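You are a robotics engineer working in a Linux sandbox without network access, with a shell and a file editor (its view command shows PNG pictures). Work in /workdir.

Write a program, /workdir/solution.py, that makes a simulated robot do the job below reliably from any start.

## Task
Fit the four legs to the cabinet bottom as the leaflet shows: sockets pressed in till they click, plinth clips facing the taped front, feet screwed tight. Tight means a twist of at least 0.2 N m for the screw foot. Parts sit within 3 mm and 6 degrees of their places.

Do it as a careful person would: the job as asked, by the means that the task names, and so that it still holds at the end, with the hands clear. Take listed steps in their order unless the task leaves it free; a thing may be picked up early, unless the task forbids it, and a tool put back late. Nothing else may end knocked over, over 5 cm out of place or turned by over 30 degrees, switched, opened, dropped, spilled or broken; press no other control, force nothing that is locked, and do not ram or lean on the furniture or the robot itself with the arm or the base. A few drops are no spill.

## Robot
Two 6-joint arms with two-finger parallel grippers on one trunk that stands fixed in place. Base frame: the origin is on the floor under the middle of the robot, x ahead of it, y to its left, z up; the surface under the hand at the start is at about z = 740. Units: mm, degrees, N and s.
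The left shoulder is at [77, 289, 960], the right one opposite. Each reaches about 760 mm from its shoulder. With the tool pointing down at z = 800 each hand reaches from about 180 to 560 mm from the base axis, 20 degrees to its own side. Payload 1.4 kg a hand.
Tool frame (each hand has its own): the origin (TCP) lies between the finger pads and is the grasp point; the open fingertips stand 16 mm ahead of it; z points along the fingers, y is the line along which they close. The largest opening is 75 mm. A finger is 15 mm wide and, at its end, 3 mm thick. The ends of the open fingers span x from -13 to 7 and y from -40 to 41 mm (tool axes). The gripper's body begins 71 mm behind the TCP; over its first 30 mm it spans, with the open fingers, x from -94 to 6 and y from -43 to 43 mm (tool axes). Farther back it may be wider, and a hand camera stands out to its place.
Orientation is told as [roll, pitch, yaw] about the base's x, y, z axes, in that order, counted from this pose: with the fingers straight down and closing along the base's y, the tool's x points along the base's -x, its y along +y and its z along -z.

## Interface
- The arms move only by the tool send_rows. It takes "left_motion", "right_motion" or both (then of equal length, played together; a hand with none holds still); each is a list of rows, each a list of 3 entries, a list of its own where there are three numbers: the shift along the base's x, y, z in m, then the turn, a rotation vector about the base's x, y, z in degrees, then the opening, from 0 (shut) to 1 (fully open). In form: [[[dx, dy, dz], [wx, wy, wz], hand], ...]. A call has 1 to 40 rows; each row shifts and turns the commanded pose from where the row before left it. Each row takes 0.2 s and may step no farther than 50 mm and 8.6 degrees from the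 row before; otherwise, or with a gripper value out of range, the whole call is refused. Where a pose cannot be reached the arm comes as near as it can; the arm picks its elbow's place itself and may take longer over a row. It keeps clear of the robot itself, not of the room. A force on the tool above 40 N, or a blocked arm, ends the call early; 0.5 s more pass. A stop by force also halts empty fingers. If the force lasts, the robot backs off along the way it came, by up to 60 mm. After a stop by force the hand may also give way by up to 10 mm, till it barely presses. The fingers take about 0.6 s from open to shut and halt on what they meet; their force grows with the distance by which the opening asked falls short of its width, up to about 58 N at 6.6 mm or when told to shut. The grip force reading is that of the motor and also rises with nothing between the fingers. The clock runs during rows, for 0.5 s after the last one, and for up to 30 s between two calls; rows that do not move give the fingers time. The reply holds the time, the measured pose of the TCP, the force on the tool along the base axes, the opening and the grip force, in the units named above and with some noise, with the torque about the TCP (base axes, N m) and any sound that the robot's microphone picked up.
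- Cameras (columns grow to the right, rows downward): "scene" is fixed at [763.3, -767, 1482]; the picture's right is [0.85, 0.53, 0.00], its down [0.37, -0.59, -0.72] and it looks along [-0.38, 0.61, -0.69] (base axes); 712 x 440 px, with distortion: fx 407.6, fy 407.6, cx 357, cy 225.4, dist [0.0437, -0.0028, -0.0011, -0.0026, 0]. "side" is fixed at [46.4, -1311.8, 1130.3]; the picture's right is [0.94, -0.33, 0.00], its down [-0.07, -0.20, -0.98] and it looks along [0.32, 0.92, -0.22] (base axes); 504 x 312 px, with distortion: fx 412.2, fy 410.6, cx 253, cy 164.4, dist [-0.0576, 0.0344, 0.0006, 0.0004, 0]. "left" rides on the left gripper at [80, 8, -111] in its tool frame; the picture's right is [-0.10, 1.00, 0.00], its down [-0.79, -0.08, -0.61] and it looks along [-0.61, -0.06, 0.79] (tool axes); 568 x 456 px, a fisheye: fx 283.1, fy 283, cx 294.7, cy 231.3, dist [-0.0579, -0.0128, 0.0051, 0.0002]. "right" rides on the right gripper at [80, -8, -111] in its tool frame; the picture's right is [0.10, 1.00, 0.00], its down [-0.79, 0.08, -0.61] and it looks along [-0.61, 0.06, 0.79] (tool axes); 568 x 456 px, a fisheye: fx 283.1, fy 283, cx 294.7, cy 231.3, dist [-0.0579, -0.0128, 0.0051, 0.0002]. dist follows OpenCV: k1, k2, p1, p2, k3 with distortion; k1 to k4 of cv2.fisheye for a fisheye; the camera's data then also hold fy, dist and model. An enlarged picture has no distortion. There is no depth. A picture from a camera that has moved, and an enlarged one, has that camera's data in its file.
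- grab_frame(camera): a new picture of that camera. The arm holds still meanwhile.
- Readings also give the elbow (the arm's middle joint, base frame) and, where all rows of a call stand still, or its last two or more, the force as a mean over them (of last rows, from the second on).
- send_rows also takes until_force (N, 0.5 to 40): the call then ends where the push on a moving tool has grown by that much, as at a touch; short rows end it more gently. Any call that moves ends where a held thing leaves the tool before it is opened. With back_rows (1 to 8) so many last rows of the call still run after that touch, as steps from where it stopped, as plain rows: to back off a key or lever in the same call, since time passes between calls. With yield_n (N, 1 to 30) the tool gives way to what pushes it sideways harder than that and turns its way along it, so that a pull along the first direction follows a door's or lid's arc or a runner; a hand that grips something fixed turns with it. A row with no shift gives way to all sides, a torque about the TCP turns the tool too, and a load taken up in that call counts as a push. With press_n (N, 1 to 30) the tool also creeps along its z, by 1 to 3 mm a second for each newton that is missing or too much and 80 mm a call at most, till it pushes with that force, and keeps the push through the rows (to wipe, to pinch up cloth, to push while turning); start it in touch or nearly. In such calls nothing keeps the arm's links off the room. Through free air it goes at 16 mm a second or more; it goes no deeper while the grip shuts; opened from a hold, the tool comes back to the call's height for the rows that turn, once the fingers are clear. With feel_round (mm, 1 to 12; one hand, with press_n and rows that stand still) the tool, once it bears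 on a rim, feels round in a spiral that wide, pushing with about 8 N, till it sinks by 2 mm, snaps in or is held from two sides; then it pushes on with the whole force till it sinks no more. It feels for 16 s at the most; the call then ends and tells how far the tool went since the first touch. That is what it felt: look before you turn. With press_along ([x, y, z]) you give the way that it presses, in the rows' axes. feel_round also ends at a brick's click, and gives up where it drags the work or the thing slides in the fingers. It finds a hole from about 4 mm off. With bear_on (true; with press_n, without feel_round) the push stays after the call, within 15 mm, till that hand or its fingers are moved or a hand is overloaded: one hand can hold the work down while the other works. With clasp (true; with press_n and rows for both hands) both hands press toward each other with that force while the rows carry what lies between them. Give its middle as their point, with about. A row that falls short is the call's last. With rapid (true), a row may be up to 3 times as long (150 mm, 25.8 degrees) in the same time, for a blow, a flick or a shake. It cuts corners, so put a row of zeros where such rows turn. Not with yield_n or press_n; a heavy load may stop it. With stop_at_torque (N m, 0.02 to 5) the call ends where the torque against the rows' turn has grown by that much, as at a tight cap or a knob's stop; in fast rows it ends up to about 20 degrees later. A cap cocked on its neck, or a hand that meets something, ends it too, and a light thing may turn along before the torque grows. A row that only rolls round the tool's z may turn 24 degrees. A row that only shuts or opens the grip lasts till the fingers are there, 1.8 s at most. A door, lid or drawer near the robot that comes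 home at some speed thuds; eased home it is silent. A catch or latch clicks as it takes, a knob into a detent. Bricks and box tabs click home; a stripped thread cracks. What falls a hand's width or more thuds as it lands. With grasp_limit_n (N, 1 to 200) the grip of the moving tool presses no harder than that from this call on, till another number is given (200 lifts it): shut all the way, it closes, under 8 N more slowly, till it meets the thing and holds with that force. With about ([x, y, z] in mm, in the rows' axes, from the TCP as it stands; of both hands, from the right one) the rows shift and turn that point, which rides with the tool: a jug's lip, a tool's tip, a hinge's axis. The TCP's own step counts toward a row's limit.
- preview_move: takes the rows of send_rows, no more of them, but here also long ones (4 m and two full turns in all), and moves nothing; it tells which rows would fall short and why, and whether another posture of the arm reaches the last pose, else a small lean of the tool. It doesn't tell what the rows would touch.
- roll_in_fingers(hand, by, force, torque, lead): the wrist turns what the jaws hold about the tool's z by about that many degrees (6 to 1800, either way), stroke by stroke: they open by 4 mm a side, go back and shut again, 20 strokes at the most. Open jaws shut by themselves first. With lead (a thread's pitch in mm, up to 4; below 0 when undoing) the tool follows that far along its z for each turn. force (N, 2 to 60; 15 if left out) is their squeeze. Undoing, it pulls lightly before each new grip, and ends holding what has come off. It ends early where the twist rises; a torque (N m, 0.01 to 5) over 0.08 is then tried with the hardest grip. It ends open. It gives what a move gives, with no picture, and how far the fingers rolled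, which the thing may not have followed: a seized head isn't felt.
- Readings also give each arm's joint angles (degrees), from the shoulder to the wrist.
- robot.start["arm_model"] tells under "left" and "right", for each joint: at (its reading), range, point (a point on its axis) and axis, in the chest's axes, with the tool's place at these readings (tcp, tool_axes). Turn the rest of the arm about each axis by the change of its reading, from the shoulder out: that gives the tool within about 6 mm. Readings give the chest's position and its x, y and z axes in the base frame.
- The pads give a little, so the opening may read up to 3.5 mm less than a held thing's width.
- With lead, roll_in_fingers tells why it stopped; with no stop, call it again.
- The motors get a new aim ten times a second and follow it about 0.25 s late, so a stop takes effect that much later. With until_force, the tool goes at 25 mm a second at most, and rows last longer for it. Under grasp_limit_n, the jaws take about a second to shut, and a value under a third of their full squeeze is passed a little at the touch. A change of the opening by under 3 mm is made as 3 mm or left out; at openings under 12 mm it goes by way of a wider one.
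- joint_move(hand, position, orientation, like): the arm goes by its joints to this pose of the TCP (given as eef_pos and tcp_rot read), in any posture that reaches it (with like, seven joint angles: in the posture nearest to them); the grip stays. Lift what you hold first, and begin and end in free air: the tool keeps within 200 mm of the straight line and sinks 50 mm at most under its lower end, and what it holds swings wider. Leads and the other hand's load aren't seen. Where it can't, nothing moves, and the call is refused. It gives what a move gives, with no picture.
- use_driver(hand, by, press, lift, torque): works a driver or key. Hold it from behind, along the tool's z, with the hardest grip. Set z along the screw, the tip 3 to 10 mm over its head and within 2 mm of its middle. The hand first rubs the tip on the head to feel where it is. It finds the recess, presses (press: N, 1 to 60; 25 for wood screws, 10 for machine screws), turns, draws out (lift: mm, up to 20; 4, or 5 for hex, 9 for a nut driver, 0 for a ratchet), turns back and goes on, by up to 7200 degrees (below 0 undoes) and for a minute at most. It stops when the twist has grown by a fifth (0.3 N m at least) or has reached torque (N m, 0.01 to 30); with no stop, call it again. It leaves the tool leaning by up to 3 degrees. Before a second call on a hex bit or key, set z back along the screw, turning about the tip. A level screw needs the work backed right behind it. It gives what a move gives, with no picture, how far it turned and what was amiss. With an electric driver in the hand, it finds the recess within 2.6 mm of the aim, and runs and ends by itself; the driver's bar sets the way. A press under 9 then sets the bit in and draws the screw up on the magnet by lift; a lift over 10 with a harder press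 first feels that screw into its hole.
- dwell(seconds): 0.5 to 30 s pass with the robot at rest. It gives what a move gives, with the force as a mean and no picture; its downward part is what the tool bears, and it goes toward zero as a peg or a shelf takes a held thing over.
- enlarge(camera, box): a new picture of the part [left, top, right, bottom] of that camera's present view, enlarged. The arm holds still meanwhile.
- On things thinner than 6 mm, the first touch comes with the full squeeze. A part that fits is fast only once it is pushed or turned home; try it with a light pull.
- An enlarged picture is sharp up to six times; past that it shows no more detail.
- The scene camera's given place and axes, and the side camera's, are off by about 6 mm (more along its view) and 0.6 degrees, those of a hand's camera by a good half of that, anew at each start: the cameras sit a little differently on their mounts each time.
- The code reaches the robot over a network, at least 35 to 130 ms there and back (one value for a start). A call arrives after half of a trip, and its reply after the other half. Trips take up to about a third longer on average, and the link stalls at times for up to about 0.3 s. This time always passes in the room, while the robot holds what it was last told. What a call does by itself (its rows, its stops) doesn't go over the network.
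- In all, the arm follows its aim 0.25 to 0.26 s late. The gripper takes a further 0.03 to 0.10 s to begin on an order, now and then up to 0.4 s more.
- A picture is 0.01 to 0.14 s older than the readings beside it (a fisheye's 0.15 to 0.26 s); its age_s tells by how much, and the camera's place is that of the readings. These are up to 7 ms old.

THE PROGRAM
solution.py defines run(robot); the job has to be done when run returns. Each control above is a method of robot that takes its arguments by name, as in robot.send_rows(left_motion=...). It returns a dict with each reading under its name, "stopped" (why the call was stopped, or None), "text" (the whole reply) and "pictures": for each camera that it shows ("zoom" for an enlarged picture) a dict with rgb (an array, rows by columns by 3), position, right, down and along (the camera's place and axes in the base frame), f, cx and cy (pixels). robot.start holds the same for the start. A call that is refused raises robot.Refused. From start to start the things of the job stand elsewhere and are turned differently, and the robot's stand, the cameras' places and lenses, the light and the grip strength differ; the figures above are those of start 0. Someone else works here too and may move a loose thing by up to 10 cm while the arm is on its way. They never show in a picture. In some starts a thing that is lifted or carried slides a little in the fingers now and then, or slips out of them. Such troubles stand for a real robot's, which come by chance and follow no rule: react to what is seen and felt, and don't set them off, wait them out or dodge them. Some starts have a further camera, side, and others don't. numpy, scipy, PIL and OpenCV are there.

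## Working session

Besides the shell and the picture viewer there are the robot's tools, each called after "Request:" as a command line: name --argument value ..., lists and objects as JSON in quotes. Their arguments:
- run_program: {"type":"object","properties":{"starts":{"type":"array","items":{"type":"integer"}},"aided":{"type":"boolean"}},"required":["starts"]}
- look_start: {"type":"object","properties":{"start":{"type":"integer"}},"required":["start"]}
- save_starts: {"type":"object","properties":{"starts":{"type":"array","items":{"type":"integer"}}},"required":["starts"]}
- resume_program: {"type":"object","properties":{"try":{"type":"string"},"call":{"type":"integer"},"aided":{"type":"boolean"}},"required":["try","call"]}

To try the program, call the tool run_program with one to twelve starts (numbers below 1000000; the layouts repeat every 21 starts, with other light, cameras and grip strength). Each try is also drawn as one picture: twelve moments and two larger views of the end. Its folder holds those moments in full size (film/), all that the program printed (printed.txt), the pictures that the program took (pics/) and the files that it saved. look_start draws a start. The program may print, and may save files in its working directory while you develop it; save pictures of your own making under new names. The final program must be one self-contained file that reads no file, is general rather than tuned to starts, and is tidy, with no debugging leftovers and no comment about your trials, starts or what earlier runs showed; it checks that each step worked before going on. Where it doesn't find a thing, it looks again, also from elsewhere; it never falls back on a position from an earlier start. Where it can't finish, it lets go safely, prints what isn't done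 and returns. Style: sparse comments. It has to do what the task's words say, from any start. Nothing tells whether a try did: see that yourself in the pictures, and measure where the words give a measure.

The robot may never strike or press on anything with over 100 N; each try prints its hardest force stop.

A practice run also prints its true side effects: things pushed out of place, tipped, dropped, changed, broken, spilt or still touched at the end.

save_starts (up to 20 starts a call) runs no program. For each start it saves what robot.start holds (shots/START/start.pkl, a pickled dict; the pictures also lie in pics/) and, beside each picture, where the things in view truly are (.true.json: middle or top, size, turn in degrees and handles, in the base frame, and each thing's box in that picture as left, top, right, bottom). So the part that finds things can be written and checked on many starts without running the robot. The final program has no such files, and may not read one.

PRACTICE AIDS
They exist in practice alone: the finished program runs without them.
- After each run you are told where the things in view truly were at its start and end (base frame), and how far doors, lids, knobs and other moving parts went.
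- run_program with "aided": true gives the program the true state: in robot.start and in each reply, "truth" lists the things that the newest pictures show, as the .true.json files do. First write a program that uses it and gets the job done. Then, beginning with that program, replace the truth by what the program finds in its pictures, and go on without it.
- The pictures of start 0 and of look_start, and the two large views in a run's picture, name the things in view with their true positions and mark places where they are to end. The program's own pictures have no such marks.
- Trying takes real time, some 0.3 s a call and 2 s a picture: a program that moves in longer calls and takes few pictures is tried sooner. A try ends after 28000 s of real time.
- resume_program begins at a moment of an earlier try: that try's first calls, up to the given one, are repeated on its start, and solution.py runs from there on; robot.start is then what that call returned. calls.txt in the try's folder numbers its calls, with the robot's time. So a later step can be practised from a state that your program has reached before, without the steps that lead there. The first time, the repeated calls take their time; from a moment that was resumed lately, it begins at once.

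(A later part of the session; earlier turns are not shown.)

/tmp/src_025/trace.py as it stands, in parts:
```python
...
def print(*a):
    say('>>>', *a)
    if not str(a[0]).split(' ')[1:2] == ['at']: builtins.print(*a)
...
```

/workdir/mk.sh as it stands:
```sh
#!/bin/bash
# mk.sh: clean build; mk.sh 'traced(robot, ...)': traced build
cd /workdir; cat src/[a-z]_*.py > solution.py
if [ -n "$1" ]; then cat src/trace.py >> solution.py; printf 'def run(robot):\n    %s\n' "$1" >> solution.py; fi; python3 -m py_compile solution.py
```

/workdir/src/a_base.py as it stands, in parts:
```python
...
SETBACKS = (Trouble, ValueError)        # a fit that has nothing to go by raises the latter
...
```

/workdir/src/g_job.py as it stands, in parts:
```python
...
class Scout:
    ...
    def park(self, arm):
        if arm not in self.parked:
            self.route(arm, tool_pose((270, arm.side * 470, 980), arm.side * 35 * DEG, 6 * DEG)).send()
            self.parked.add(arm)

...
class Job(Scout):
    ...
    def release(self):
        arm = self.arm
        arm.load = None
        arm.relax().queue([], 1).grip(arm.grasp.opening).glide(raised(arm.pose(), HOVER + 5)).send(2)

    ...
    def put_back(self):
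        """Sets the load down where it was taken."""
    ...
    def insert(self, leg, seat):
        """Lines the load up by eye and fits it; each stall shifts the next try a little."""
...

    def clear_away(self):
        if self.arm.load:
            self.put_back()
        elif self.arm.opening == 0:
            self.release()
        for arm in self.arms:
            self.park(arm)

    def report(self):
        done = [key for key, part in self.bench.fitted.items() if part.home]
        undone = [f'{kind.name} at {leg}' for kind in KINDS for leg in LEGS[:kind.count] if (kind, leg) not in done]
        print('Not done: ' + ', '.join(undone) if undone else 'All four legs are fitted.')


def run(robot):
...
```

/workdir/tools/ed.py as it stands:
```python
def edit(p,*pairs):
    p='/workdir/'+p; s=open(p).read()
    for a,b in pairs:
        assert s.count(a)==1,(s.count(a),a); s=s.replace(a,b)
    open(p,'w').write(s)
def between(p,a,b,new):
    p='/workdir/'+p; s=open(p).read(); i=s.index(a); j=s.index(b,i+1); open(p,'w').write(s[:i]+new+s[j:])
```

```bash
cd /workdir && python3 - <<'E'
import sys; sys.path.insert(0,'tools')
from ed import *
between('src/g_job.py',"    def clear_away(self):","    def report(self):",'''    def clear_away(self):
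        for _ in range(4):
            try:
                if self.arm.load:
                    self.put_back()
                elif self.arm.opening == 0:
                    self.release()
                for arm in self.arms:
                    self.park(arm)
                return
            except SETBACKS as trouble:
                print(f'Clearing away: {trouble}.')

''')
E
./mk.sh; (timeout 500 python3 tools/fake.py 0 > /tmp/f0.txt 2>&1 &  timeout 500 python3 tools/fake.py 17 > /tmp/f17.txt 2>&1; wait); tail -n 25 /tmp/f0.txt /tmp/f17.txt | cut -c1-200; grep '>>>' /tmp/fake0/dev.txt /tmp/fake17/dev.txt; grep -A60 -m1 ' stroke' /tmp/fake0/dev.txt | cut -c1-150
```

```text
==> /tmp/f0.txt <==
  !! t163 force [ 4.6 -5.3 53.7 -3.1 -3.9  0. ]
  !! t374 misses tube [ 2.9 -0.5] 179.16447527424614
  !! t605 force [ 13.5 -10.9   6.8   2.5   3.9   2.5]
  !! t1124 hand hits clip [555.3 157.7 802.4]
All four legs are fitted.
BAD foot (-92, -104) [ -92. -104.   82.] -76.01691230796314 2.493305756820615
BAD foot (92, 104) [ 92. 104.  82.] -135.02314024732516 1.1258145524105192
BAD foot (-92, 104) [-92. 104.  82.] -60.84148450678703 1.3682586406240802
END 0 sim 1167 calls 438 pics 108 cpu 107

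==> /tmp/f17.txt <==
  !! t132 force [ 7.  -0.4 43.5 -1.5 -3.2  0. ]
  !! t330 misses tube [-0.6 -2.6] 120.21648818461462
  !! t330 force [-16.7  -6.8  -9.5   2.6  -6.2   0. ]
  !! t644 force [-18.3   0.8   5.2  -1.1  -4.9   3.2]
  !! t826 force [37.9  2.5  6.9 -3.1  8.6  6.3]
  !! t986 force [-17.8   6.5  -1.6  -1.9  -4.9   1.4]
  !! t1142 force [-10.2  -8.2  -0.3   2.3  -2.9   0.9]
  !! t1167 hand hits clip [412.8 142.3 804.1]
All four legs are fitted.
BAD foot (92, 104) [ 92. 104.  82.] 157.3088575062457 11.543450948614574
BAD foot (-92, -104) [ -92. -104.   82.] -142.0581386217916 1.4065792452158543
BAD foot (-92, 104) [-92. 104.  82.] -139.76098517188302 3.2227103955167338
BAD foot (92, -104) [  92. -104.   82.] -152.15471939043618 1.0141299361655078
END 17 sim 1209 calls 461 pics 103 cpu 113
/tmp/fake0/dev.txt:  98  163 >>>   !! t163 force [ 4.6 -5.3 53.7 -3.1 -3.9  0. ]
/tmp/fake0/dev.txt: 205  373 >>>   !! t374 misses tube [ 2.9 -0.5] 179.16447527424614
/tmp/fake0/dev.txt: 293  605 >>>   !! t605 force [ 13.5 -10.9   6.8   2.5   3.9   2.5]
/tmp/fake0/dev.txt: 481 1123 >>>   !! t1124 hand hits clip [555.3 157.7 802.4]
/tmp/fake0/dev.txt: 506 1167 >>> All four legs are fitted.
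/tmp/fake0/dev.txt: 506 1167 >>> BAD foot (-92, -104) [ -92. -104.   82.] -76.01691230796314 2.493305756820615
/tmp/fake0/dev.txt: 506 1167 >>> BAD foot (92, 104) [ 92. 104.  82.] -135.02314024732516 1.1258145524105192
/tmp/fake0/dev.txt: 506 1167 >>> BAD foot (-92, 104) [-92. 104.  82.] -60.84148450678703 1.3682586406240802
/tmp/fake0/dev.txt: 506 1167 >>> END 0 sim 1167 calls 438 pics 108 cpu 107
/tmp/fake17/dev.txt:  84  131 >>>   !! t132 force [ 7.  -0.4 43.5 -1.5 -3.2  0. ]
/tmp/fake17/dev.txt: 180  329 >>>   !! t330 misses tube [-0.6 -2.6] 120.21648818461462
/tmp/fake17/dev.txt: 180  329 >>>   !! t330 force [-16.7  -6.8  -9.5   2.6  -6.2   0. ]
/tmp/fake17/dev.txt: 317  644 >>>   !! t644 force [-18.3   0.8   5.2  -1.1  -4.9   3.2]
/tmp/fake17/dev.txt: 381  826 >>>   !! t826 force [37.9  2.5  6.9 -3.1  8.6  6.3]
/tmp/fake17/dev.txt: 436  986 >>>   !! t986 force [-17.8   6.5  -1.6  -1.9  -4.9   1.4]
/tmp/fake17/dev.txt: 489 1142 >>>   !! t1142 force [-10.2  -8.2  -0.3   2.3  -2.9   0.9]
/tmp/fake17/dev.txt: 503 1167 >>>   !! t1167 hand hits clip [412.8 142.3 804.1]
/tmp/fake17/dev.txt: 524 1209 >>> All four legs are fitted.
/tmp/fake17/dev.txt: 524 1209 >>> BAD foot (92, 104) [ 92. 104.  82.] 157.3088575062457 11.543450948614574
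/tmp/fake17/dev.txt: 524 1209 >>> BAD foot (-92, -104) [ -92. -104.   82.] -142.0581386217916 1.4065792452158543
/tmp/fake17/dev.txt: 524 1209 >>> BAD foot (-92, 104) [-92. 104.  82.] -139.76098517188302 3.2227103955167338
/tmp/fake17/dev.txt: 524 1209 >>> BAD foot (92, -104) [  92. -104.   82.] -152.15471939043618 1.0141299361655078
/tmp/fake17/dev.txt: 524 1209 >>> END 17 sim 1209 calls 461 pics 103 cpu 113
 252  467  stroke l(559 109 879 h37 t45 r0 room24) span 120
 255  476  fitted True [ 0.6 -0.1 14.9 -0.   0.   0.4] 0.96 
 257  480  reach True [ 0.   0.3 -0.  -0.  -0.  -0.1]
 258  481  squeeze True F[0 0 0] T0.00 w55.9
 259  485    turn 16 [  -1.3 -120.4] F[0 0 0] T0.00 w55.9
 260  491    turn 22 [ -0.  120.5] F[0 0 0] T0.00 w55.8
 260  491  squeeze True F[0 0 0] T0.00 w55.8
 261  495    turn 16 [  -1.3 -120.6] F[0 0 0] T0.00 w55.8
 262  501    turn 22 [ -0.  120.6] F[0 0 0] T0.00 w55.9
 262  501  squeeze True F[0 0 0] T0.00 w55.9
 263  505    turn 16 [  -1.4 -120.6] F[0 0 0] T0.00 w55.9
 264  511    turn 22 [ -0.  120.6] F[0 0 0] T0.00 w55.9
 264  511  squeeze True F[0 0 0] T0.00 w55.9
 265  515    turn 16 [  -1.3 -120.6] F[0 0 0] T0.00 w55.9
 266  520    turn 22 [ -0.  120.6] F[0 0 0] T0.00 w55.8
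 266  520  squeeze True F[0 0 0] T0.00 w55.8
 267  524    turn 16 [  -1.4 -120.6] F[0 0 0] T0.00 w55.8
 268  530    turn 22 [ -0.  120.6] F[0 0 0] T0.00 w55.9
 268  530  squeeze True F[0 0 0] T0.00 w55.9
 269  534    turn 16 [  -1.3 -120.6] F[0 0 0] T0.00 w55.9
 270  540    turn 22 [ -0.  120.6] F[0 0 0] T0.00 w55.8
 270  540  squeeze True F[0 0 0] T0.00 w55.8
 271  544    turn 16 [  -1.3 -120.6] F[0 0 0] T0.00 w55.8
 272  550    turn 22 [ -0.1 120.6] F[0 0 0] T0.00 w55.9
 272  550  squeeze True F[0 0 0] T0.00 w55.9
 273  554    turn 16 [  -1.3 -120.6] F[0 0 0] T0.00 w55.9
 274  560    turn 22 [ -0.  120.6] F[0 0 0] T0.00 w55.9
 274  560  squeeze True F[0 0 0] T0.00 w55.9
 275  564    turn 16 [  -1.3 -120.6] F[0 0 0] T0.00 w55.9
 276  569    turn 22 [ -0.  120.6] F[0 0 0] T0.00 w55.8
 276  569  squeeze True F[0 0 0] T0.00 w55.8
 277  572    turn 9 [ -0.6 -65.6] F[0 0 0] T0.00 w55.8
 278  574    turn 4 [ -0.1 -16. ] F[0 0 0] T0.00 w55.8
 279  575    turn 4 [ -0.3 -15.9] F[0 0 0] T0.00 w55.8
 280  577    turn 4 [ -0.2 -15.8] F[0 0 0] T0.00 w55.8
 282  584    turn 22 [ -0.  120.6] F[0 0 0] T0.00 w55.9
 282  584  squeeze True F[0 0 0] T0.00 w55.9
 283  585    turn 4 [ -0.1 -15.5] F[0 0 0] T0.00 w55.9
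 284  587    turn 4 [ -0.1 -15.6] F[0 0 0] T0.00 w55.9
 285  589    turn 4 [ -0.1 -15.7] F[0 0 0] T0.00 w55.9
 286  590    turn 4 [ -0.1 -15.4] F[0 0 0] T0.00 w55.9
 287  592    turn 4 [ -0.3 -16. ] F[0 0 0] T0.00 w55.9
 288  593    turn 4 [ -0.2 -15.9] F[0 0 0] T0.00 w55.9
 289  595    turn 4 [ -0.2 -15.8] F[0 0 0] T0.00 w55.9
 290  596    turn 3 [ -0.1 -10.7] F[0 0 0] T0.00 w55.9
 291  602    turn 22 [ -0.  120.6] F[0 0 0] T0.00 w55.8
 291  602  squeeze True F[0 0 0] T0.00 w55.8
 292  604    turn 4 [ -0.1 -15.5] F[0 0 0] T0.00 w55.8
 293  605    ! torque 
 293  605    turn 4 [ -0.  -11.8] F[0 0 0] T0.76 w55.8
 293  605 >>>   !! t605 force [ 13.5 -10.9   6.8   2.5   3.9   2.5]
 294  606  release None F[0 0 0] T2.49 w55.8
 295  611  tight True 0.0
 296  611  fitted True [ 0.4 -0.2 -0.3 -0.   0.1  2.8] 0.96 
 296  611 == foot (-92, 104) real 69
 296  611  choose (488.1 -305.4 748.5 y4.3 l0.5) r(486 -304 788 h-26 t29 r-0 room126) w57 cpu 0.3
 299  618  loose [-1.  -0.1  0.9 -0.   0.1 -1.6] 0.96 
 299  618  choose (487.2 -305.5 749.4 y2.7 l0.6) r(485 -304 789 h-27 t29 r-0 room127) w57 cpu 0.1
 301  621  reach True [ 0.1  0.1  0.4  0.   0.  -0. ]
 302  623  squeeze True F[0 0 0] T0.00 w55.8
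 303  624  dest (True, True, '(531.5 -95.7 840.0 y67.0 l0.0)', 'r(530 -97 880 h37 t30 r-0 room68)') cpu 0.0
```

```bash
cd /workdir && ./mk.sh 'traced(robot)' && rm -rf /tmp/src_026 && cp -r src /tmp/src_026
```

```text
(no output)
```

Request:
run_program --starts '[42,43,44,50,53,54,58,61,66,67,77,80]'

```text
start 42: the program ran to its end; ended at 1340 s after 548 calls; force stops 0; side effects: none; picture: runs/026_start42/film.png
truly, at the start (base frame, mm): bottom panel middle [453.0, 1.0, 749.0], turned 175.0 degrees; leg tube middle [432.0, -347.0, 797.0], turned -41.0 degrees; leg tube middle [278.0, -217.0, 788.0], turned -80.0 degrees; leg tube middle [639.0, -334.0, 756.0], turned -91.0 degrees; leg tube middle [651.0, -264.0, 756.0], turned 79.0 degrees; plinth clip middle [359.0, 352.0, 759.0], turned -81.0 degrees; plinth clip middle [373.0, 258.0, 759.0], turned -81.0 degrees; leg socket middle [549.0, 382.0, 770.0], turned -81.0 degrees; leg socket middle [564.0, 288.0, 770.0], turned -81.0 degrees; leg socket middle [452.0, 367.0, 770.0], turned -81.0 degrees; leg socket middle [461.0, 257.0, 770.0], turned 50.0 degrees; screw foot middle [306.0, -317.0, 771.0], turned 141.0 degrees; screw foot middle [391.0, -449.0, 764.0], turned -176.0 degrees; screw foot middle [504.0, -322.0, 771.0], turned 105.0 degrees; screw foot middle [526.0, -501.0, 762.0], turned -140.0 degrees; leg board middle [435.0, -310.0, 749.0], turned -90.0 degrees
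truly, at the end (base frame, mm): bottom panel middle [454.0, -1.0, 749.0], turned 175.0 degrees; leg tube middle [537.0, -112.0, 810.0], turned -65.0 degrees; leg tube middle [555.0, 95.0, 810.0], turned -5.0 degrees; leg tube middle [372.0, 111.0, 810.0], turned -67.0 degrees; leg tube middle [354.0, -97.0, 810.0], turned -4.0 degrees; plinth clip middle [373.0, 116.0, 795.0], turned 174.0 degrees; plinth clip middle [556.0, 101.0, 796.0], turned 175.0 degrees; leg socket middle [372.0, 111.0, 767.0], turned 175.0 degrees; leg socket middle [354.0, -97.0, 767.0], turned 175.0 degrees; leg socket middle [537.0, -112.0, 767.0], turned 175.0 degrees; leg socket middle [555.0, 95.0, 767.0], turned -5.0 degrees; screw foot middle [354.0, -97.0, 862.0], turned -100.0 degrees; screw foot middle [555.0, 95.0, 862.0], turned -16.0 degrees; screw foot middle [537.0, -112.0, 862.0], turned 175.0 degrees; screw foot middle [372.0, 111.0, 862.0], turned -53.0 degrees; leg board middle [435.0, -310.0, 749.0], turned -90.0 degrees
All four legs are fitted.

start 43: the program ran to its end; ended at 1233 s after 514 calls; force stops 0; side effects: none; picture: runs/026_start43/film.png
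truly, at the start (base frame, mm): bottom panel middle [462.0, -30.0, 749.0], turned -94.0 degrees; leg tube middle [276.0, -282.0, 788.0], turned 48.0 degrees; leg tube middle [281.0, -219.0, 788.0], turned 178.0 degrees; leg tube middle [546.0, -361.0, 797.0], turned -121.0 degrees; leg tube middle [626.0, -314.0, 788.0], turned 137.0 degrees; plinth clip middle [360.0, 391.0, 759.0], turned -106.0 degrees; plinth clip middle [334.0, 299.0, 759.0], turned -106.0 degrees; leg socket middle [546.0, 339.0, 770.0], turned -106.0 degrees; leg socket middle [539.0, 243.0, 770.0], turned 64.0 degrees; leg socket middle [447.0, 356.0, 770.0], turned -24.0 degrees; leg socket middle [426.0, 274.0, 770.0], turned -106.0 degrees; screw foot middle [365.0, -306.0, 771.0], turned -178.0 degrees; screw foot middle [501.0, -517.0, 762.0], turned 82.0 degrees; screw foot middle [468.0, -325.0, 771.0], turned -90.0 degrees; screw foot middle [392.0, -468.0, 764.0], turned 166.0 degrees; leg board middle [435.0, -310.0, 749.0], turned -90.0 degrees
truly, at the end (base frame, mm): bottom panel middle [462.0, -29.0, 749.0], turned -94.0 degrees; leg tube middle [365.0, 71.0, 810.0], turned 24.0 degrees; leg tube middle [572.0, 55.0, 810.0], turned -152.0 degrees; leg tube middle [558.0, -128.0, 810.0], turned -94.0 degrees; leg tube middle [350.0, -113.0, 810.0], turned -154.0 degrees; plinth clip middle [345.0, -112.0, 796.0], turned -95.0 degrees; plinth clip middle [359.0, 71.0, 796.0], turned -94.0 degrees; leg socket middle [351.0, -113.0, 767.0], turned -94.0 degrees; leg socket middle [572.0, 55.0, 767.0], turned 86.0 degrees; leg socket middle [365.0, 71.0, 767.0], turned -94.0 degrees; leg socket middle [558.0, -129.0, 767.0], turned -94.0 degrees; screw foot middle [350.0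, -113.0, 862.0], turned 171.0 degrees; screw foot middle [365.0, 71.0, 862.0], turned -170.0 degrees; screw foot middle [558.0, -128.0, 862.0], turned -5.0 degrees; screw foot middle [572.0, 55.0, 863.0], turned -45.0 degrees; leg board middle [435.0, -310.0, 749.0], turned -90.0 degrees
All four legs are fitted.

start 44: the program ran to its end; ended at 1245 s after 531 calls; force stops 0; side effects: none; picture: runs/026_start44/film.png
truly, at the start (base frame, mm): bottom panel middle [511.0, 45.0, 749.0], turned 173.0 degrees; leg tube middle [455.0, -265.0, 797.0], turned -65.0 degrees; leg tube middle [453.0, -195.0, 797.0], turned -90.0 degrees; leg tube middle [517.0, -195.0, 797.0], turned -90.0 degrees; leg tube middle [682.0, -250.0, 788.0], turned -10.0 degrees; plinth clip middle [401.0, 430.0, 759.0], turned -97.0 degrees; plinth clip middle [388.0, 336.0, 759.0], turned -97.0 degrees; leg socket middle [592.0, 405.0, 770.0], turned -97.0 degrees; leg socket middle [579.0, 311.0, 770.0], turned -97.0 degrees; leg socket middle [494.0, 418.0, 770.0], turned -97.0 degrees; leg socket middle [471.0, 315.0, 770.0], turned -35.0 degrees; screw foot middle [386.0, -275.0, 771.0], turned -90.0 degrees; screw foot middle [470.0, -425.0, 762.0], turned 37.0 degrees; screw foot middle [518.0, -275.0, 771.0], turned -90.0 degrees; screw foot middle [579.0, -430.0, 762.0], turned -60.0 degrees; leg board middle [485.0, -260.0, 749.0], turned -90.0 degrees
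truly, at the end (base frame, mm): bottom panel middle [510.0, 46.0, 749.0], turned 173.0 degrees; leg tube middle [433.0, 161.0, 810.0], turned -10.0 degrees; leg tube middle [615.0, 137.0, 810.0], turned -69.0 degrees; leg tube middle [588.0, -69.0, 810.0], turned -66.0 degrees; leg tube middle [406.0, -45.0, 810.0], turned 53.0 degrees; plinth clip middle [616.0, 143.0, 795.0], turned 172.0 degrees; plinth clip middle [433.0, 167.0, 795.0], turned 172.0 degrees; leg socket middle [406.0, -45.0, 767.0], turned 173.0 degrees; leg socket middle [588.0, -69.0, 767.0], turned 173.0 degrees; leg socket middle [615.0, 137.0, 767.0], turned 173.0 degrees; leg socket middle [433.0, 161.0, 767.0], turned -7.0 degrees; screw foot middle [615.0, 137.0, 862.0], turned -21.0 degrees; screw foot middle [433.0, 161.0, 862.0], turned 89.0 degrees; screw foot middle [588.0, -69.0, 863.0], turned -30.0 degrees; screw foot middle [405.0, -45.0, 862.0], turned 4.0 degrees; socket board middle [495.0, 357.0, 750.0], turned -97.0 degrees
All four legs are fitted.

start 50: the program ran to its end; ended at 1387 s after 599 calls; force stops 0; side effects: none; picture: runs/026_start50/film.png
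truly, at the start (base frame, mm): bottom panel middle [490.0, 49.0, 749.0], turned 8.0 degrees; leg tube middle [389.0, -195.0, 797.0], turned -90.0 degrees; leg tube middle [453.0, -195.0, 797.0], turned -90.0 degrees; leg tube middle [642.0, -273.0, 788.0], turned -174.0 degrees; leg tube middle [581.0, -195.0, 797.0], turned -90.0 degrees; plinth clip middle [377.0, 412.0, 759.0], turned -82.0 degrees; plinth clip middle [390.0, 318.0, 759.0], turned -82.0 degrees; leg socket middle [568.0, 438.0, 770.0], turned -82.0 degrees; leg socket middle [581.0, 344.0, 770.0], turned -82.0 degrees; leg socket middle [471.0, 425.0, 770.0], turned -82.0 degrees; leg socket middle [484.0, 330.0, 770.0], turned -82.0 degrees; screw foot middle [361.0, -311.0, 771.0], turned -157.0 degrees; screw foot middle [472.0, -405.0, 764.0], turned -153.0 degrees; screw foot middle [518.0, -275.0, 771.0], turned -90.0 degrees; screw foot middle [593.0, -355.0, 771.0], turned 21.0 degrees; leg board middle [485.0, -260.0, 749.0], turned -90.0 degrees
truly, at the end (base frame, mm): bottom panel middle [490.0, 49.0, 749.0], turned 8.0 degrees; leg tube middle [567.0, 165.0, 810.0], turned -54.0 degrees; leg tube middle [413.0, -66.0, 810.0], turned -52.0 degrees; leg tube middle [384.0, 140.0, 810.0], turned -111.0 degrees; leg tube middle [595.0, -41.0, 810.0], turned -110.0 degrees; plinth clip middle [596.0, -47.0, 795.0], turned 7.0 degrees; plinth clip middle [414.0, -72.0, 796.0], turned 9.0 degrees; leg socket middle [385.0, 140.0, 767.0], turned -172.0 degrees; leg socket middle [413.0, -66.0, 767.0], turned -172.0 degrees; leg socket middle [595.0, -41.0, 767.0], turned -172.0 degrees; leg socket middle [567.0, 165.0, 767.0], turned -172.0 degrees; screw foot middle [567.0, 165.0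, 862.0], turned -102.0 degrees; screw foot middle [595.0, -41.0, 862.0], turned 33.0 degrees; screw foot middle [413.0, -66.0, 862.0], turned -45.0 degrees; screw foot middle [384.0, 140.0, 862.0], turned 95.0 degrees; socket board middle [487.0, 366.0, 750.0], turned -82.0 degrees
All four legs are fitted.

start 53: the program ran to its end; ended at 1319 s after 584 calls; force stops 0; side effects: none; picture: runs/026_start53/film.png
truly, at the start (base frame, mm): bottom panel middle [502.0, 75.0, 749.0], turned -93.0 degrees; leg tube middle [389.0, -195.0, 797.0], turned -90.0 degrees; leg tube middle [459.0, -236.0, 797.0], turned 93.0 degrees; leg tube middle [548.0, -252.0, 797.0], turned 76.0 degrees; leg tube middle [665.0, -139.0, 788.0], turned -31.0 degrees; plinth clip middle [375.0, 410.0, 759.0], turned -89.0 degrees; plinth clip middle [360.0, 311.0, 759.0], turned 64.0 degrees; leg socket middle [568.0, 414.0, 770.0], turned -89.0 degrees; leg socket middle [570.0, 319.0, 770.0], turned -89.0 degrees; leg socket middle [470.0, 412.0, 770.0], turned -89.0 degrees; leg socket middle [454.0, 306.0, 770.0], turned 25.0 degrees; screw foot middle [394.0, -320.0, 771.0], turned -24.0 degrees; screw foot middle [488.0, -470.0, 762.0], turned -96.0 degrees; screw foot middle [479.0, -313.0, 771.0], turned 95.0 degrees; screw foot middle [588.0, -410.0, 764.0], turned -24.0 degrees; socket board middle [479.0, 352.0, 750.0], turned -89.0 degrees
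truly, at the end (base frame, mm): bottom panel middle [502.0, 74.0, 749.0], turned -93.0 degrees; leg tube middle [610.0, 162.0, 810.0], turned -33.0 degrees; leg tube middle [402.0, 171.0, 810.0], turned 146.0 degrees; leg tube middle [601.0, -23.0, 810.0], turned 86.0 degrees; leg tube middle [393.0, -12.0, 810.0], turned -33.0 degrees; plinth clip middle [396.0, 171.0, 795.0], turned -91.0 degrees; plinth clip middle [387.0, -12.0, 796.0], turned -91.0 degrees; leg socket middle [601.0, -22.0, 767.0], turned -93.0 degrees; leg socket middle [393.0, -13.0, 767.0], turned -93.0 degrees; leg socket middle [610.0, 161.0, 767.0], turned -93.0 degrees; leg socket middle [402.0, 171.0, 767.0], turned 87.0 degrees; screw foot middle [402.0, 171.0, 862.0], turned -14.0 degrees; screw foot middle [610.0, 162.0, 862.0], turned -28.0 degrees; screw foot middle [602.0, -22.0, 862.0], turned 86.0 degrees; screw foot middle [393.0, -12.0, 862.0], turned 86.0 degrees; socket board middle [479.0, 352.0, 750.0], turned -89.0 degrees
All four legs are fitted.

start 54: the program ran to its end; ended at 1304 s after 552 calls; force stops 0; side effects: none; picture: runs/026_start54/film.png
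truly, at the start (base frame, mm): bottom panel middle [484.0, -45.0, 749.0], turned -82.0 degrees; leg tube middle [389.0, -295.0, 797.0], turned -90.0 degrees; leg tube middle [327.0, -415.0, 788.0], turned 9.0 degrees; leg tube middle [640.0, -372.0, 788.0], turned 53.0 degrees; leg tube middle [678.0, -305.0, 788.0], turned 72.0 degrees; plinth clip middle [415.0, 307.0, 759.0], turned -86.0 degrees; plinth clip middle [422.0, 212.0, 759.0], turned -86.0 degrees; leg socket middle [608.0, 320.0, 770.0], turned -86.0 degrees; leg socket middle [614.0, 226.0, 770.0], turned -86.0 degrees; leg socket middle [510.0, 314.0, 770.0], turned -86.0 degrees; leg socket middle [516.0, 219.0, 770.0], turned -86.0 degrees; screw foot middle [386.0, -375.0, 771.0], turned -90.0 degrees; screw foot middle [478.0, -473.0, 771.0], turned 136.0 degrees; screw foot middle [510.0, -355.0, 771.0], turned 126.0 degrees; screw foot middle [594.0, -473.0, 771.0], turned -5.0 degrees; leg board middle [485.0, -360.0, 749.0], turned -90.0 degrees
truly, at the end (base frame, mm): bottom panel middle [484.0, -46.0, 749.0], turned -82.0 degrees; leg tube middle [600.0, -123.0, 810.0], turned -23.0 degrees; leg tube middle [394.0, -152.0, 810.0], turned 101.0 degrees; leg tube middle [574.0, 60.0, 810.0], turned 98.0 degrees; leg tube middle [368.0, 31.0, 810.0], turned 159.0 degrees; plinth clip middle [362.0, 29.0, 796.0], turned -80.0 degrees; plinth clip middle [387.0, -152.0, 795.0], turned -82.0 degrees; leg socket middle [368.0, 30.0, 767.0], turned -82.0 degrees; leg socket middle [394.0, -152.0, 767.0], turned -82.0 degrees; leg socket middle [600.0, -123.0, 767.0], turned -82.0 degrees; leg socket middle [574.0, 59.0, 767.0], turned -82.0 degrees; screw foot middle [394.0, -152.0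, 862.0], turned -86.0 degrees; screw foot middle [600.0, -123.0, 862.0], turned 168.0 degrees; screw foot middle [368.0, 31.0, 862.0], turned 166.0 degrees; screw foot middle [574.0, 60.0, 862.0], turned 75.0 degrees; leg board middle [485.0, -360.0, 749.0], turned -90.0 degrees
All four legs are fitted.

start 58: the program ran to its end; ended at 1260 s after 536 calls; force stops 0; side effects: none; picture: runs/026_start58/film.png
truly, at the start (base frame, mm): bottom panel middle [485.0, -3.0, 749.0], turned -82.0 degrees; leg tube middle [389.0, -245.0, 797.0], turned -90.0 degrees; leg tube middle [453.0, -245.0, 797.0], turned -90.0 degrees; leg tube middle [386.0, -307.0, 797.0], turned -166.0 degrees; leg tube middle [652.0, -194.0, 788.0], turned 154.0 degrees; plinth clip middle [378.0, 338.0, 759.0], turned -89.0 degrees; plinth clip middle [380.0, 243.0, 759.0], turned -89.0 degrees; leg socket middle [586.0, 355.0, 770.0], turned 23.0 degrees; leg socket middle [572.0, 245.0, 770.0], turned -89.0 degrees; leg socket middle [473.0, 339.0, 770.0], turned -89.0 degrees; leg socket middle [474.0, 244.0, 770.0], turned -89.0 degrees; screw foot middle [460.0, -353.0, 771.0], turned 177.0 degrees; screw foot middle [450.0, -448.0, 764.0], turned -180.0 degrees; screw foot middle [601.0, -389.0, 771.0], turned 73.0 degrees; screw foot middle [513.0, -515.0, 762.0], turned -87.0 degrees; socket board middle [482.0, 279.0, 750.0], turned -89.0 degrees
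truly, at the end (base frame, mm): bottom panel middle [485.0, -2.0, 749.0], turned -82.0 degrees; leg tube middle [574.0, 104.0, 810.0], turned -22.0 degrees; leg tube middle [395.0, -108.0, 810.0], turned -81.0 degrees; leg tube middle [600.0, -78.0, 810.0], turned 160.0 degrees; leg tube middle [368.0, 74.0, 810.0], turned -139.0 degrees; plinth clip middle [390.0, -110.0, 796.0], turned -81.0 degrees; plinth clip middle [362.0, 72.0, 796.0], turned -82.0 degrees; leg socket middle [368.0, 74.0, 767.0], turned -82.0 degrees; leg socket middle [395.0, -108.0, 767.0], turned -82.0 degrees; leg socket middle [574.0, 104.0, 767.0], turned -82.0 degrees; leg socket middle [601.0, -78.0, 767.0], turned -82.0 degrees; screw foot middle [395.0, -109.0, 862.0], turned -126.0 degrees; screw foot middle [600.0, -78.0, 862.0], turned -29.0 degrees; screw foot middle [574.0, 104.0, 862.0], turned 86.0 degrees; screw foot middle [368.0, 74.0, 862.0], turned 11.0 degrees; leg board middle [485.0, -310.0, 749.0], turned -90.0 degrees
All four legs are fitted.

start 61: the program ran to its end; ended at 1272 s after 535 calls; force stops 0; side effects: none; picture: runs/026_start61/film.png
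truly, at the start (base frame, mm): bottom panel middle [421.0, -10.0, 749.0], turned -178.0 degrees; leg tube middle [227.0, -237.0, 788.0], turned -117.0 degrees; leg tube middle [353.0, -245.0, 797.0], turned -90.0 degrees; leg tube middle [227.0, -293.0, 788.0], turned -177.0 degrees; leg tube middle [582.0, -245.0, 756.0], turned -95.0 degrees; plinth clip middle [308.0, 370.0, 759.0], turned -97.0 degrees; plinth clip middle [297.0, 275.0, 759.0], turned -97.0 degrees; leg socket middle [500.0, 346.0, 770.0], turned -97.0 degrees; leg socket middle [488.0, 252.0, 770.0], turned -97.0 degrees; leg socket middle [402.0, 358.0, 770.0], turned -97.0 degrees; leg socket middle [391.0, 264.0, 770.0], turned -97.0 degrees; screw foot middle [264.0, -383.0, 771.0], turned -37.0 degrees; screw foot middle [352.0, -391.0, 771.0], turned -90.0 degrees; screw foot middle [418.0, -325.0, 771.0], turned -90.0 degrees; screw foot middle [451.0, -456.0, 764.0], turned 178.0 degrees; leg board middle [385.0, -310.0, 749.0], turned -90.0 degrees
truly, at the end (base frame, mm): bottom panel middle [420.0, -10.0, 749.0], turned -178.0 degrees; leg tube middle [508.0, 97.0, 810.0], turned 0.0 degrees; leg tube middle [516.0, -110.0, 811.0], turned -116.0 degrees; leg tube middle [332.0, -117.0, 810.0], turned -119.0 degrees; leg tube middle [324.0, 90.0, 810.0], turned 121.0 degrees; plinth clip middle [508.0, 103.0, 795.0], turned -178.0 degrees; plinth clip middle [324.0, 95.0, 796.0], turned -178.0 degrees; leg socket middle [516.0, -111.0, 767.0], turned -178.0 degrees; leg socket middle [332.0, -117.0, 767.0], turned -178.0 degrees; leg socket middle [508.0, 97.0, 767.0], turned -178.0 degrees; leg socket middle [325.0, 90.0, 767.0], turned -178.0 degrees; screw foot middle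 [324.0, 90.0, 862.0], turned 117.0 degrees; screw foot middle [332.0, -116.0, 862.0], turned 4.0 degrees; screw foot middle [516.0, -109.0, 863.0], turned -4.0 degrees; screw foot middle [508.0, 97.0, 862.0], turned -37.0 degrees; leg board middle [385.0, -310.0, 749.0], turned -90.0 degrees
All four legs are fitted.

start 66: the program ran to its end; ended at 1427 s after 595 calls; force stops 0; side effects: none; picture: runs/026_start66/film.png
truly, at the start (base frame, mm): bottom panel middle [468.0, 3.0, 749.0], turned -81.0 degrees; leg tube middle [339.0, -245.0, 797.0], turned -90.0 degrees; leg tube middle [407.0, -313.0, 797.0], turned 91.0 degrees; leg tube middle [633.0, -332.0, 788.0], turned 148.0 degrees; leg tube middle [631.0, -296.0, 756.0], turned -85.0 degrees; plinth clip middle [341.0, 389.0, 759.0], turned -99.0 degrees; plinth clip middle [326.0, 296.0, 759.0], turned -99.0 degrees; leg socket middle [532.0, 360.0, 770.0], turned -99.0 degrees; leg socket middle [517.0, 266.0, 770.0], turned -99.0 degrees; leg socket middle [435.0, 375.0, 770.0], turned -99.0 degrees; leg socket middle [428.0, 267.0, 770.0], turned 127.0 degrees; screw foot middle [316.0, -351.0, 771.0], turned 41.0 degrees; screw foot middle [402.0, -391.0, 771.0], turned -90.0 degrees; screw foot middle [468.0, -325.0, 771.0], turned -90.0 degrees; screw foot middle [486.0, -506.0, 762.0], turned -57.0 degrees; leg board middle [435.0, -310.0, 749.0], turned -90.0 degrees
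truly, at the end (base frame, mm): bottom panel middle [467.0, 4.0, 749.0], turned -81.0 degrees; leg tube middle [555.0, 111.0, 810.0], turned -22.0 degrees; leg tube middle [583.0, -71.0, 810.0], turned 160.0 degrees; leg tube middle [378.0, -103.0, 810.0], turned -143.0 degrees; leg tube middle [350.0, 79.0, 810.0], turned -83.0 degrees; plinth clip middle [373.0, -104.0, 796.0], turned -82.0 degrees; plinth clip middle [345.0, 78.0, 796.0], turned -81.0 degrees; leg socket middle [584.0, -71.0, 767.0], turned -81.0 degrees; leg socket middle [350.0, 79.0, 767.0], turned -81.0 degrees; leg socket middle [556.0, 111.0, 767.0], turned -81.0 degrees; leg socket middle [379.0, -103.0, 767.0], turned 99.0 degrees; screw foot middle [350.0, 78.0, 862.0], turned -172.0 degrees; screw foot middle [555.0, 111.0, 862.0], turned -57.0 degrees; screw foot middle [378.0, -102.0, 862.0], turned -33.0 degrees; screw foot middle [583.0, -71.0, 863.0], turned 2.0 degrees; socket board middle [433.0, 314.0, 750.0], turned -99.0 degrees
All four legs are fitted.

start 67: the program ran to its end; ended at 1262 s after 555 calls; force stops 0; side effects: none; picture: runs/026_start67/film.png
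truly, at the start (base frame, mm): bottom panel middle [455.0, -19.0, 749.0], turned -81.0 degrees; leg tube middle [340.0, -254.0, 797.0], turned -90.0 degrees; leg tube middle [404.0, -254.0, 797.0], turned -90.0 degrees; leg tube middle [468.0, -255.0, 797.0], turned -90.0 degrees; leg tube middle [554.0, -305.0, 797.0], turned -134.0 degrees; plinth clip middle [362.0, 332.0, 759.0], turned -76.0 degrees; plinth clip middle [385.0, 240.0, 759.0], turned -76.0 degrees; leg socket middle [586.0, 377.0, 767.0], turned 10.0 degrees; leg socket middle [572.0, 286.0, 770.0], turned -76.0 degrees; leg socket middle [481.0, 354.0, 770.0], turned 82.0 degrees; leg socket middle [477.0, 263.0, 770.0], turned -76.0 degrees; screw foot middle [313.0, -358.0, 771.0], turned 81.0 degrees; screw foot middle [402.0, -400.0, 771.0], turned -90.0 degrees; screw foot middle [468.0, -335.0, 771.0], turned -90.0 degrees; screw foot middle [476.0, -469.0, 764.0], turned 165.0 degrees; leg board middle [435.0, -319.0, 749.0], turned -90.0 degrees
truly, at the end (base frame, mm): bottom panel middle [453.0, -18.0, 749.0], turned -82.0 degrees; leg tube middle [542.0, 88.0, 810.0], turned -81.0 degrees; leg tube middle [363.0, -124.0, 810.0], turned -84.0 degrees; leg tube middle [336.0, 59.0, 811.0], turned -82.0 degrees; leg tube middle [569.0, -93.0, 810.0], turned -140.0 degrees; plinth clip middle [330.0, 58.0, 796.0], turned -80.0 degrees; plinth clip middle [357.0, -124.0, 796.0], turned -82.0 degrees; leg socket middle [336.0, 58.0, 767.0], turned -82.0 degrees; leg socket middle [363.0, -124.0, 767.0], turned -82.0 degrees; leg socket middle [542.0, 88.0, 767.0], turned 98.0 degrees; leg socket middle [569.0, -94.0, 767.0], turned -82.0 degrees; screw foot middle [345.0, 2.0,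 780.0], turned 25.0 degrees; screw foot middle [363.0, -124.0, 862.0], turned -20.0 degrees; screw foot middle [569.0, -93.0, 863.0], turned -18.0 degrees; screw foot middle [542.0, 89.0, 862.0], turned -48.0 degrees; leg board middle [435.0, -319.0, 749.0], turned -90.0 degrees
Giving up: the foot at (-92, -104) could not be fitted.
Not done: foot at (-92, -104)

start 77: the program ran to its end; ended at 1236 s after 509 calls; force stops 0; side effects: none; picture: runs/026_start77/film.png
truly, at the start (base frame, mm): bottom panel middle [385.0, 47.0, 749.0], turned 92.0 degrees; leg tube middle [289.0, -195.0, 797.0], turned -90.0 degrees; leg tube middle [343.0, -254.0, 797.0], turned 173.0 degrees; leg tube middle [542.0, -321.0, 788.0], turned 55.0 degrees; leg tube middle [498.0, -152.0, 797.0], turned 128.0 degrees; plinth clip middle [287.0, 437.0, 759.0], turned 111.0 degrees; plinth clip middle [290.0, 327.0, 759.0], turned -88.0 degrees; leg socket middle [480.0, 428.0, 770.0], turned -88.0 degrees; leg socket middle [483.0, 333.0, 770.0], turned -88.0 degrees; leg socket middle [393.0, 416.0, 770.0], turned 5.0 degrees; leg socket middle [385.0, 330.0, 770.0], turned -88.0 degrees; screw foot middle [248.0, -261.0, 771.0], turned -107.0 degrees; screw foot middle [382.0, -376.0, 771.0], turned 164.0 degrees; screw foot middle [418.0, -275.0, 771.0], turned -90.0 degrees; screw foot middle [464.0, -374.0, 771.0], turned -79.0 degrees; leg board middle [385.0, -260.0, 749.0], turned -90.0 degrees
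truly, at the end (base frame, mm): bottom panel middle [382.0, 50.0, 749.0], turned 93.0 degrees; leg tube middle [481.0, 147.0, 810.0], turned -29.0 degrees; leg tube middle [274.0, 137.0, 810.0], turned -149.0 degrees; leg tube middle [282.0, -47.0, 810.0], turned 33.0 degrees; leg tube middle [490.0, -37.0, 810.0], turned 154.0 degrees; plinth clip middle [487.0, 146.0, 795.0], turned 90.0 degrees; plinth clip middle [495.0, -37.0, 796.0], turned 94.0 degrees; leg socket middle [282.0, -47.0, 767.0], turned -87.0 degrees; leg socket middle [490.0, -37.0, 767.0], turned -87.0 degrees; leg socket middle [481.0, 147.0, 767.0], turned 93.0 degrees; leg socket middle [274.0, 137.0, 767.0], turned -87.0 degrees; screw foot middle [481.0, 147.0, 862.0], turned 19.0 degrees; screw foot middle [282.0, -47.0, 862.0], turned -146.0 degrees; screw foot middle [274.0, 137.0, 862.0], turned -9.0 degrees; screw foot middle [490.0, -36.0, 863.0], turned -65.0 degrees; socket board middle [392.0, 366.0, 750.0], turned -88.0 degrees
All four legs are fitted.

start 80: the program ran to its end; ended at 1423 s after 577 calls; force stops 0; side effects: none; picture: runs/026_start80/film.png
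truly, at the start (base frame, mm): bottom panel middle [535.0, 11.0, 749.0], turned -93.0 degrees; leg tube middle [396.0, -249.0, 797.0], turned -6.0 degrees; leg tube middle [503.0, -245.0, 797.0], turned -90.0 degrees; leg tube middle [439.0, -379.0, 797.0], turned 179.0 degrees; leg tube middle [714.0, -170.0, 788.0], turned 52.0 degrees; plinth clip middle [460.0, 379.0, 759.0], turned -97.0 degrees; plinth clip middle [448.0, 285.0, 759.0], turned -97.0 degrees; leg socket middle [702.0, 363.0, 763.0], turned -106.0 degrees; leg socket middle [668.0, 232.0, 767.0], turned -59.0 degrees; leg socket middle [554.0, 367.0, 770.0], turned -97.0 degrees; leg socket middle [542.0, 272.0, 770.0], turned -97.0 degrees; screw foot middle [637.0, -341.0, 771.0], turned 5.0 degrees; screw foot middle [518.0, -451.0, 762.0], turned 130.0 degrees; screw foot middle [550.0, -330.0, 771.0], turned 26.0 degrees; screw foot middle [615.0, -519.0, 762.0], turned -72.0 degrees; leg board middle [535.0, -310.0, 749.0], turned -90.0 degrees
truly, at the end (base frame, mm): bottom panel middle [533.0, 10.0, 749.0], turned -94.0 degrees; leg tube middle [643.0, 95.0, 810.0], turned 24.0 degrees; leg tube middle [631.0, -88.0, 810.0], turned -95.0 degrees; leg tube middle [435.0, 108.0, 810.0], turned -156.0 degrees; leg tube middle [424.0, -75.0, 810.0], turned 28.0 degrees; plinth clip middle [429.0, 108.0, 795.0], turned -92.0 degrees; plinth clip middle [418.0, -76.0, 796.0], turned -91.0 degrees; leg socket middle [424.0, -75.0, 767.0], turned -94.0 degrees; leg socket middle [435.0, 109.0, 767.0], turned -94.0 degrees; leg socket middle [643.0, 95.0, 767.0], turned -94.0 degrees; leg socket middle [631.0, -89.0, 767.0], turned -94.0 degrees; screw foot middle [435.0, 108.0, 862.0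], turned 87.0 degrees; screw foot middle [643.0, 95.0, 862.0], turned -171.0 degrees; screw foot middle [631.0, -88.0, 862.0], turned 51.0 degrees; screw foot middle [424.0, -75.0, 862.0], turned 1.0 degrees; leg board middle [535.0, -310.0, 749.0], turned -90.0 degrees
All four legs are fitted.
```

```bash
cd /workdir; for d in runs/026_start*; do echo "== $d"; grep '>>>\|   !.*\(force\|block\|thud\|crack\)' $d/dev.txt | cut -c1-170; done; awk '/== foot \(-92, -104\)/{f=1} f' runs/026_start67/dev.txt | cut -c1-200 | head -120
```

```text
== runs/026_start42
  96  185 >>> socket at (-92, 104): it lies differently in the fingers.
 233  467 >>> clip at (-92, -104): it is not where it was.
 548 1340 >>> All four legs are fitted.
== runs/026_start43
 514 1233 >>> All four legs are fitted.
== runs/026_start44
 167  311 >>> tube at (-92, 104): it lies differently in the fingers.
 531 1245 >>> All four legs are fitted.
== runs/026_start50
 257  482 >>> clip at (-92, -104): it is not where it was.
 599 1386 >>> All four legs are fitted.
== runs/026_start53
 179  316 >>> tube at (-92, -104): it lies differently in the fingers.
 181  318 >>> tube at (-92, -104): it lies differently in the fingers.
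 211  369 >>> clip at (-92, -104): it is not where it was.
 584 1319 >>> All four legs are fitted.
== runs/026_start54
  82  158 >>> socket at (92, 104): it lies differently in the fingers.
  89  167    ! stopped in row 4 (left hand): the arm was blocked; the commanded pose is now the measured  
 552 1304 >>> All four legs are fitted.
== runs/026_start58
 246  459 >>> foot at (92, 104): it is not where it was.
 265  495 >>> foot at (92, 104): it lies differently in the fingers.
 536 1260 >>> All four legs are fitted.
== runs/026_start61
 535 1272 >>> All four legs are fitted.
== runs/026_start66
 267  506 >>> tube at (-92, -104): it lies differently in the fingers.
 595 1427 >>> All four legs are fitted.
== runs/026_start67
 103  201 >>> socket at (-92, 104): it does not go in.
 470 1076 >>> foot at (-92, -104): it is not on its leg.
 484 1104 >>> foot at (-92, -104): none can be reached.
 498 1135 >>> foot at (-92, -104): none can be reached.
 512 1164 >>> foot at (-92, -104): none can be reached.
 526 1194 >>> foot at (-92, -104): none can be reached.
 540 1223 >>> foot at (-92, -104): none can be reached.
 554 1255 >>> foot at (-92, -104): none can be reached.
 554 1255 >>> Giving up: the foot at (-92, -104) could not be fitted.
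 555 1262 >>> Not done: foot at (-92, -104)
== runs/026_start77
 509 1236 >>> All four legs are fitted.
== runs/026_start80
 577 1423 >>> All four legs are fitted.
 449 1036 == foot (-92, -104) real 3190
 449 1036  choose (323.4 -382.4 748.6 y-31.0 l0.2) r(321 -384 789 h29 t10 r-0 room72) w57 cpu 0.3
 451 1039  loose [-0.  -0.   1.6 -0.2  0.3  1.2] 0.89 
 451 1039  choose (323.4 -382.5 750.2 y-29.8 l0.2) r(321 -384 791 h30 t10 r-0 room73) w57 cpu 0.2
 453 1043  reach True [ 0.8 -0.5  2.1 -0.1 -0.1 -0.1]
 454 1045  squeeze True F[ 0.8 -1.2  1.1] T0.01 w56.1
 455 1046  dest (True, True, '(337.7 32.3 840.0 y-5.0 l0.0)', 'r(336 30 883 h55 t10 r-0 room40)') cpu 0.0
 457 1050  load False [-0.   0.4  0.1  0.3  0.3  1.2] 0.79 
 457 1050  seat [-3.4  3.1  2.1  0.   0.   0. ] 0.74 [-3.5  0.5  2.2 -1.6  0.1  0.2]
 459 1054  sink True [-0.3 -0.1 21.4 -0.   0.2  0.1] -> [ 0.7 -0.  16.6  0.5 -0.5  0. ] calls 1 F[-4.6 -5.   0.8] T-0.01 w55.9
 460 1056  release (-92.2 -107.6 100.3 y35.1 l0.5) F[2.6 3.1 3.9] T0.08 w56.1
 462 1059  fitted False [ 0.   0.  16.6  0.   0.   0. ] 0.07 
 464 1063 panel [-2.8  0.8  0.   0.   0.  -0.2] 0.79
 466 1066  fitted False [ 0.  -0.  16.6  0.   0.  -0. ] 0.13 
 468 1072  fitted False [ 0.  -0.  16.6  0.   0.  -0. ] 0.22 
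 470 1076  fitted False [ 0.  -0.  16.6  0.   0.  -0. ] 0.11 
 470 1076 >>> foot at (-92, -104): it is not on its leg.
 484 1104 survey (0, 15) f(345 -22 l180)
 484 1104 >>> foot at (-92, -104): none can be reached.
 498 1135 survey (0, 15) f(345 -22 l180)
 498 1135 >>> foot at (-92, -104): none can be reached.
 512 1164 survey (0, 15) f(345 -22 l180)
 512 1164 >>> foot at (-92, -104): none can be reached.
 526 1194 survey (0, 15) f(345 -22 l180)
 526 1194 >>> foot at (-92, -104): none can be reached.
 540 1223 survey (0, 15) f(345 -22 l180)
 540 1223 >>> foot at (-92, -104): none can be reached.
 554 1255 survey (0, 15) f(345 -21 l180)
 554 1255 >>> foot at (-92, -104): none can be reached.
 554 1255 >>> Giving up: the foot at (-92, -104) could not be fitted.
 555 1262 >>> Not done: foot at (-92, -104)
 555 1262 END real 3690
```

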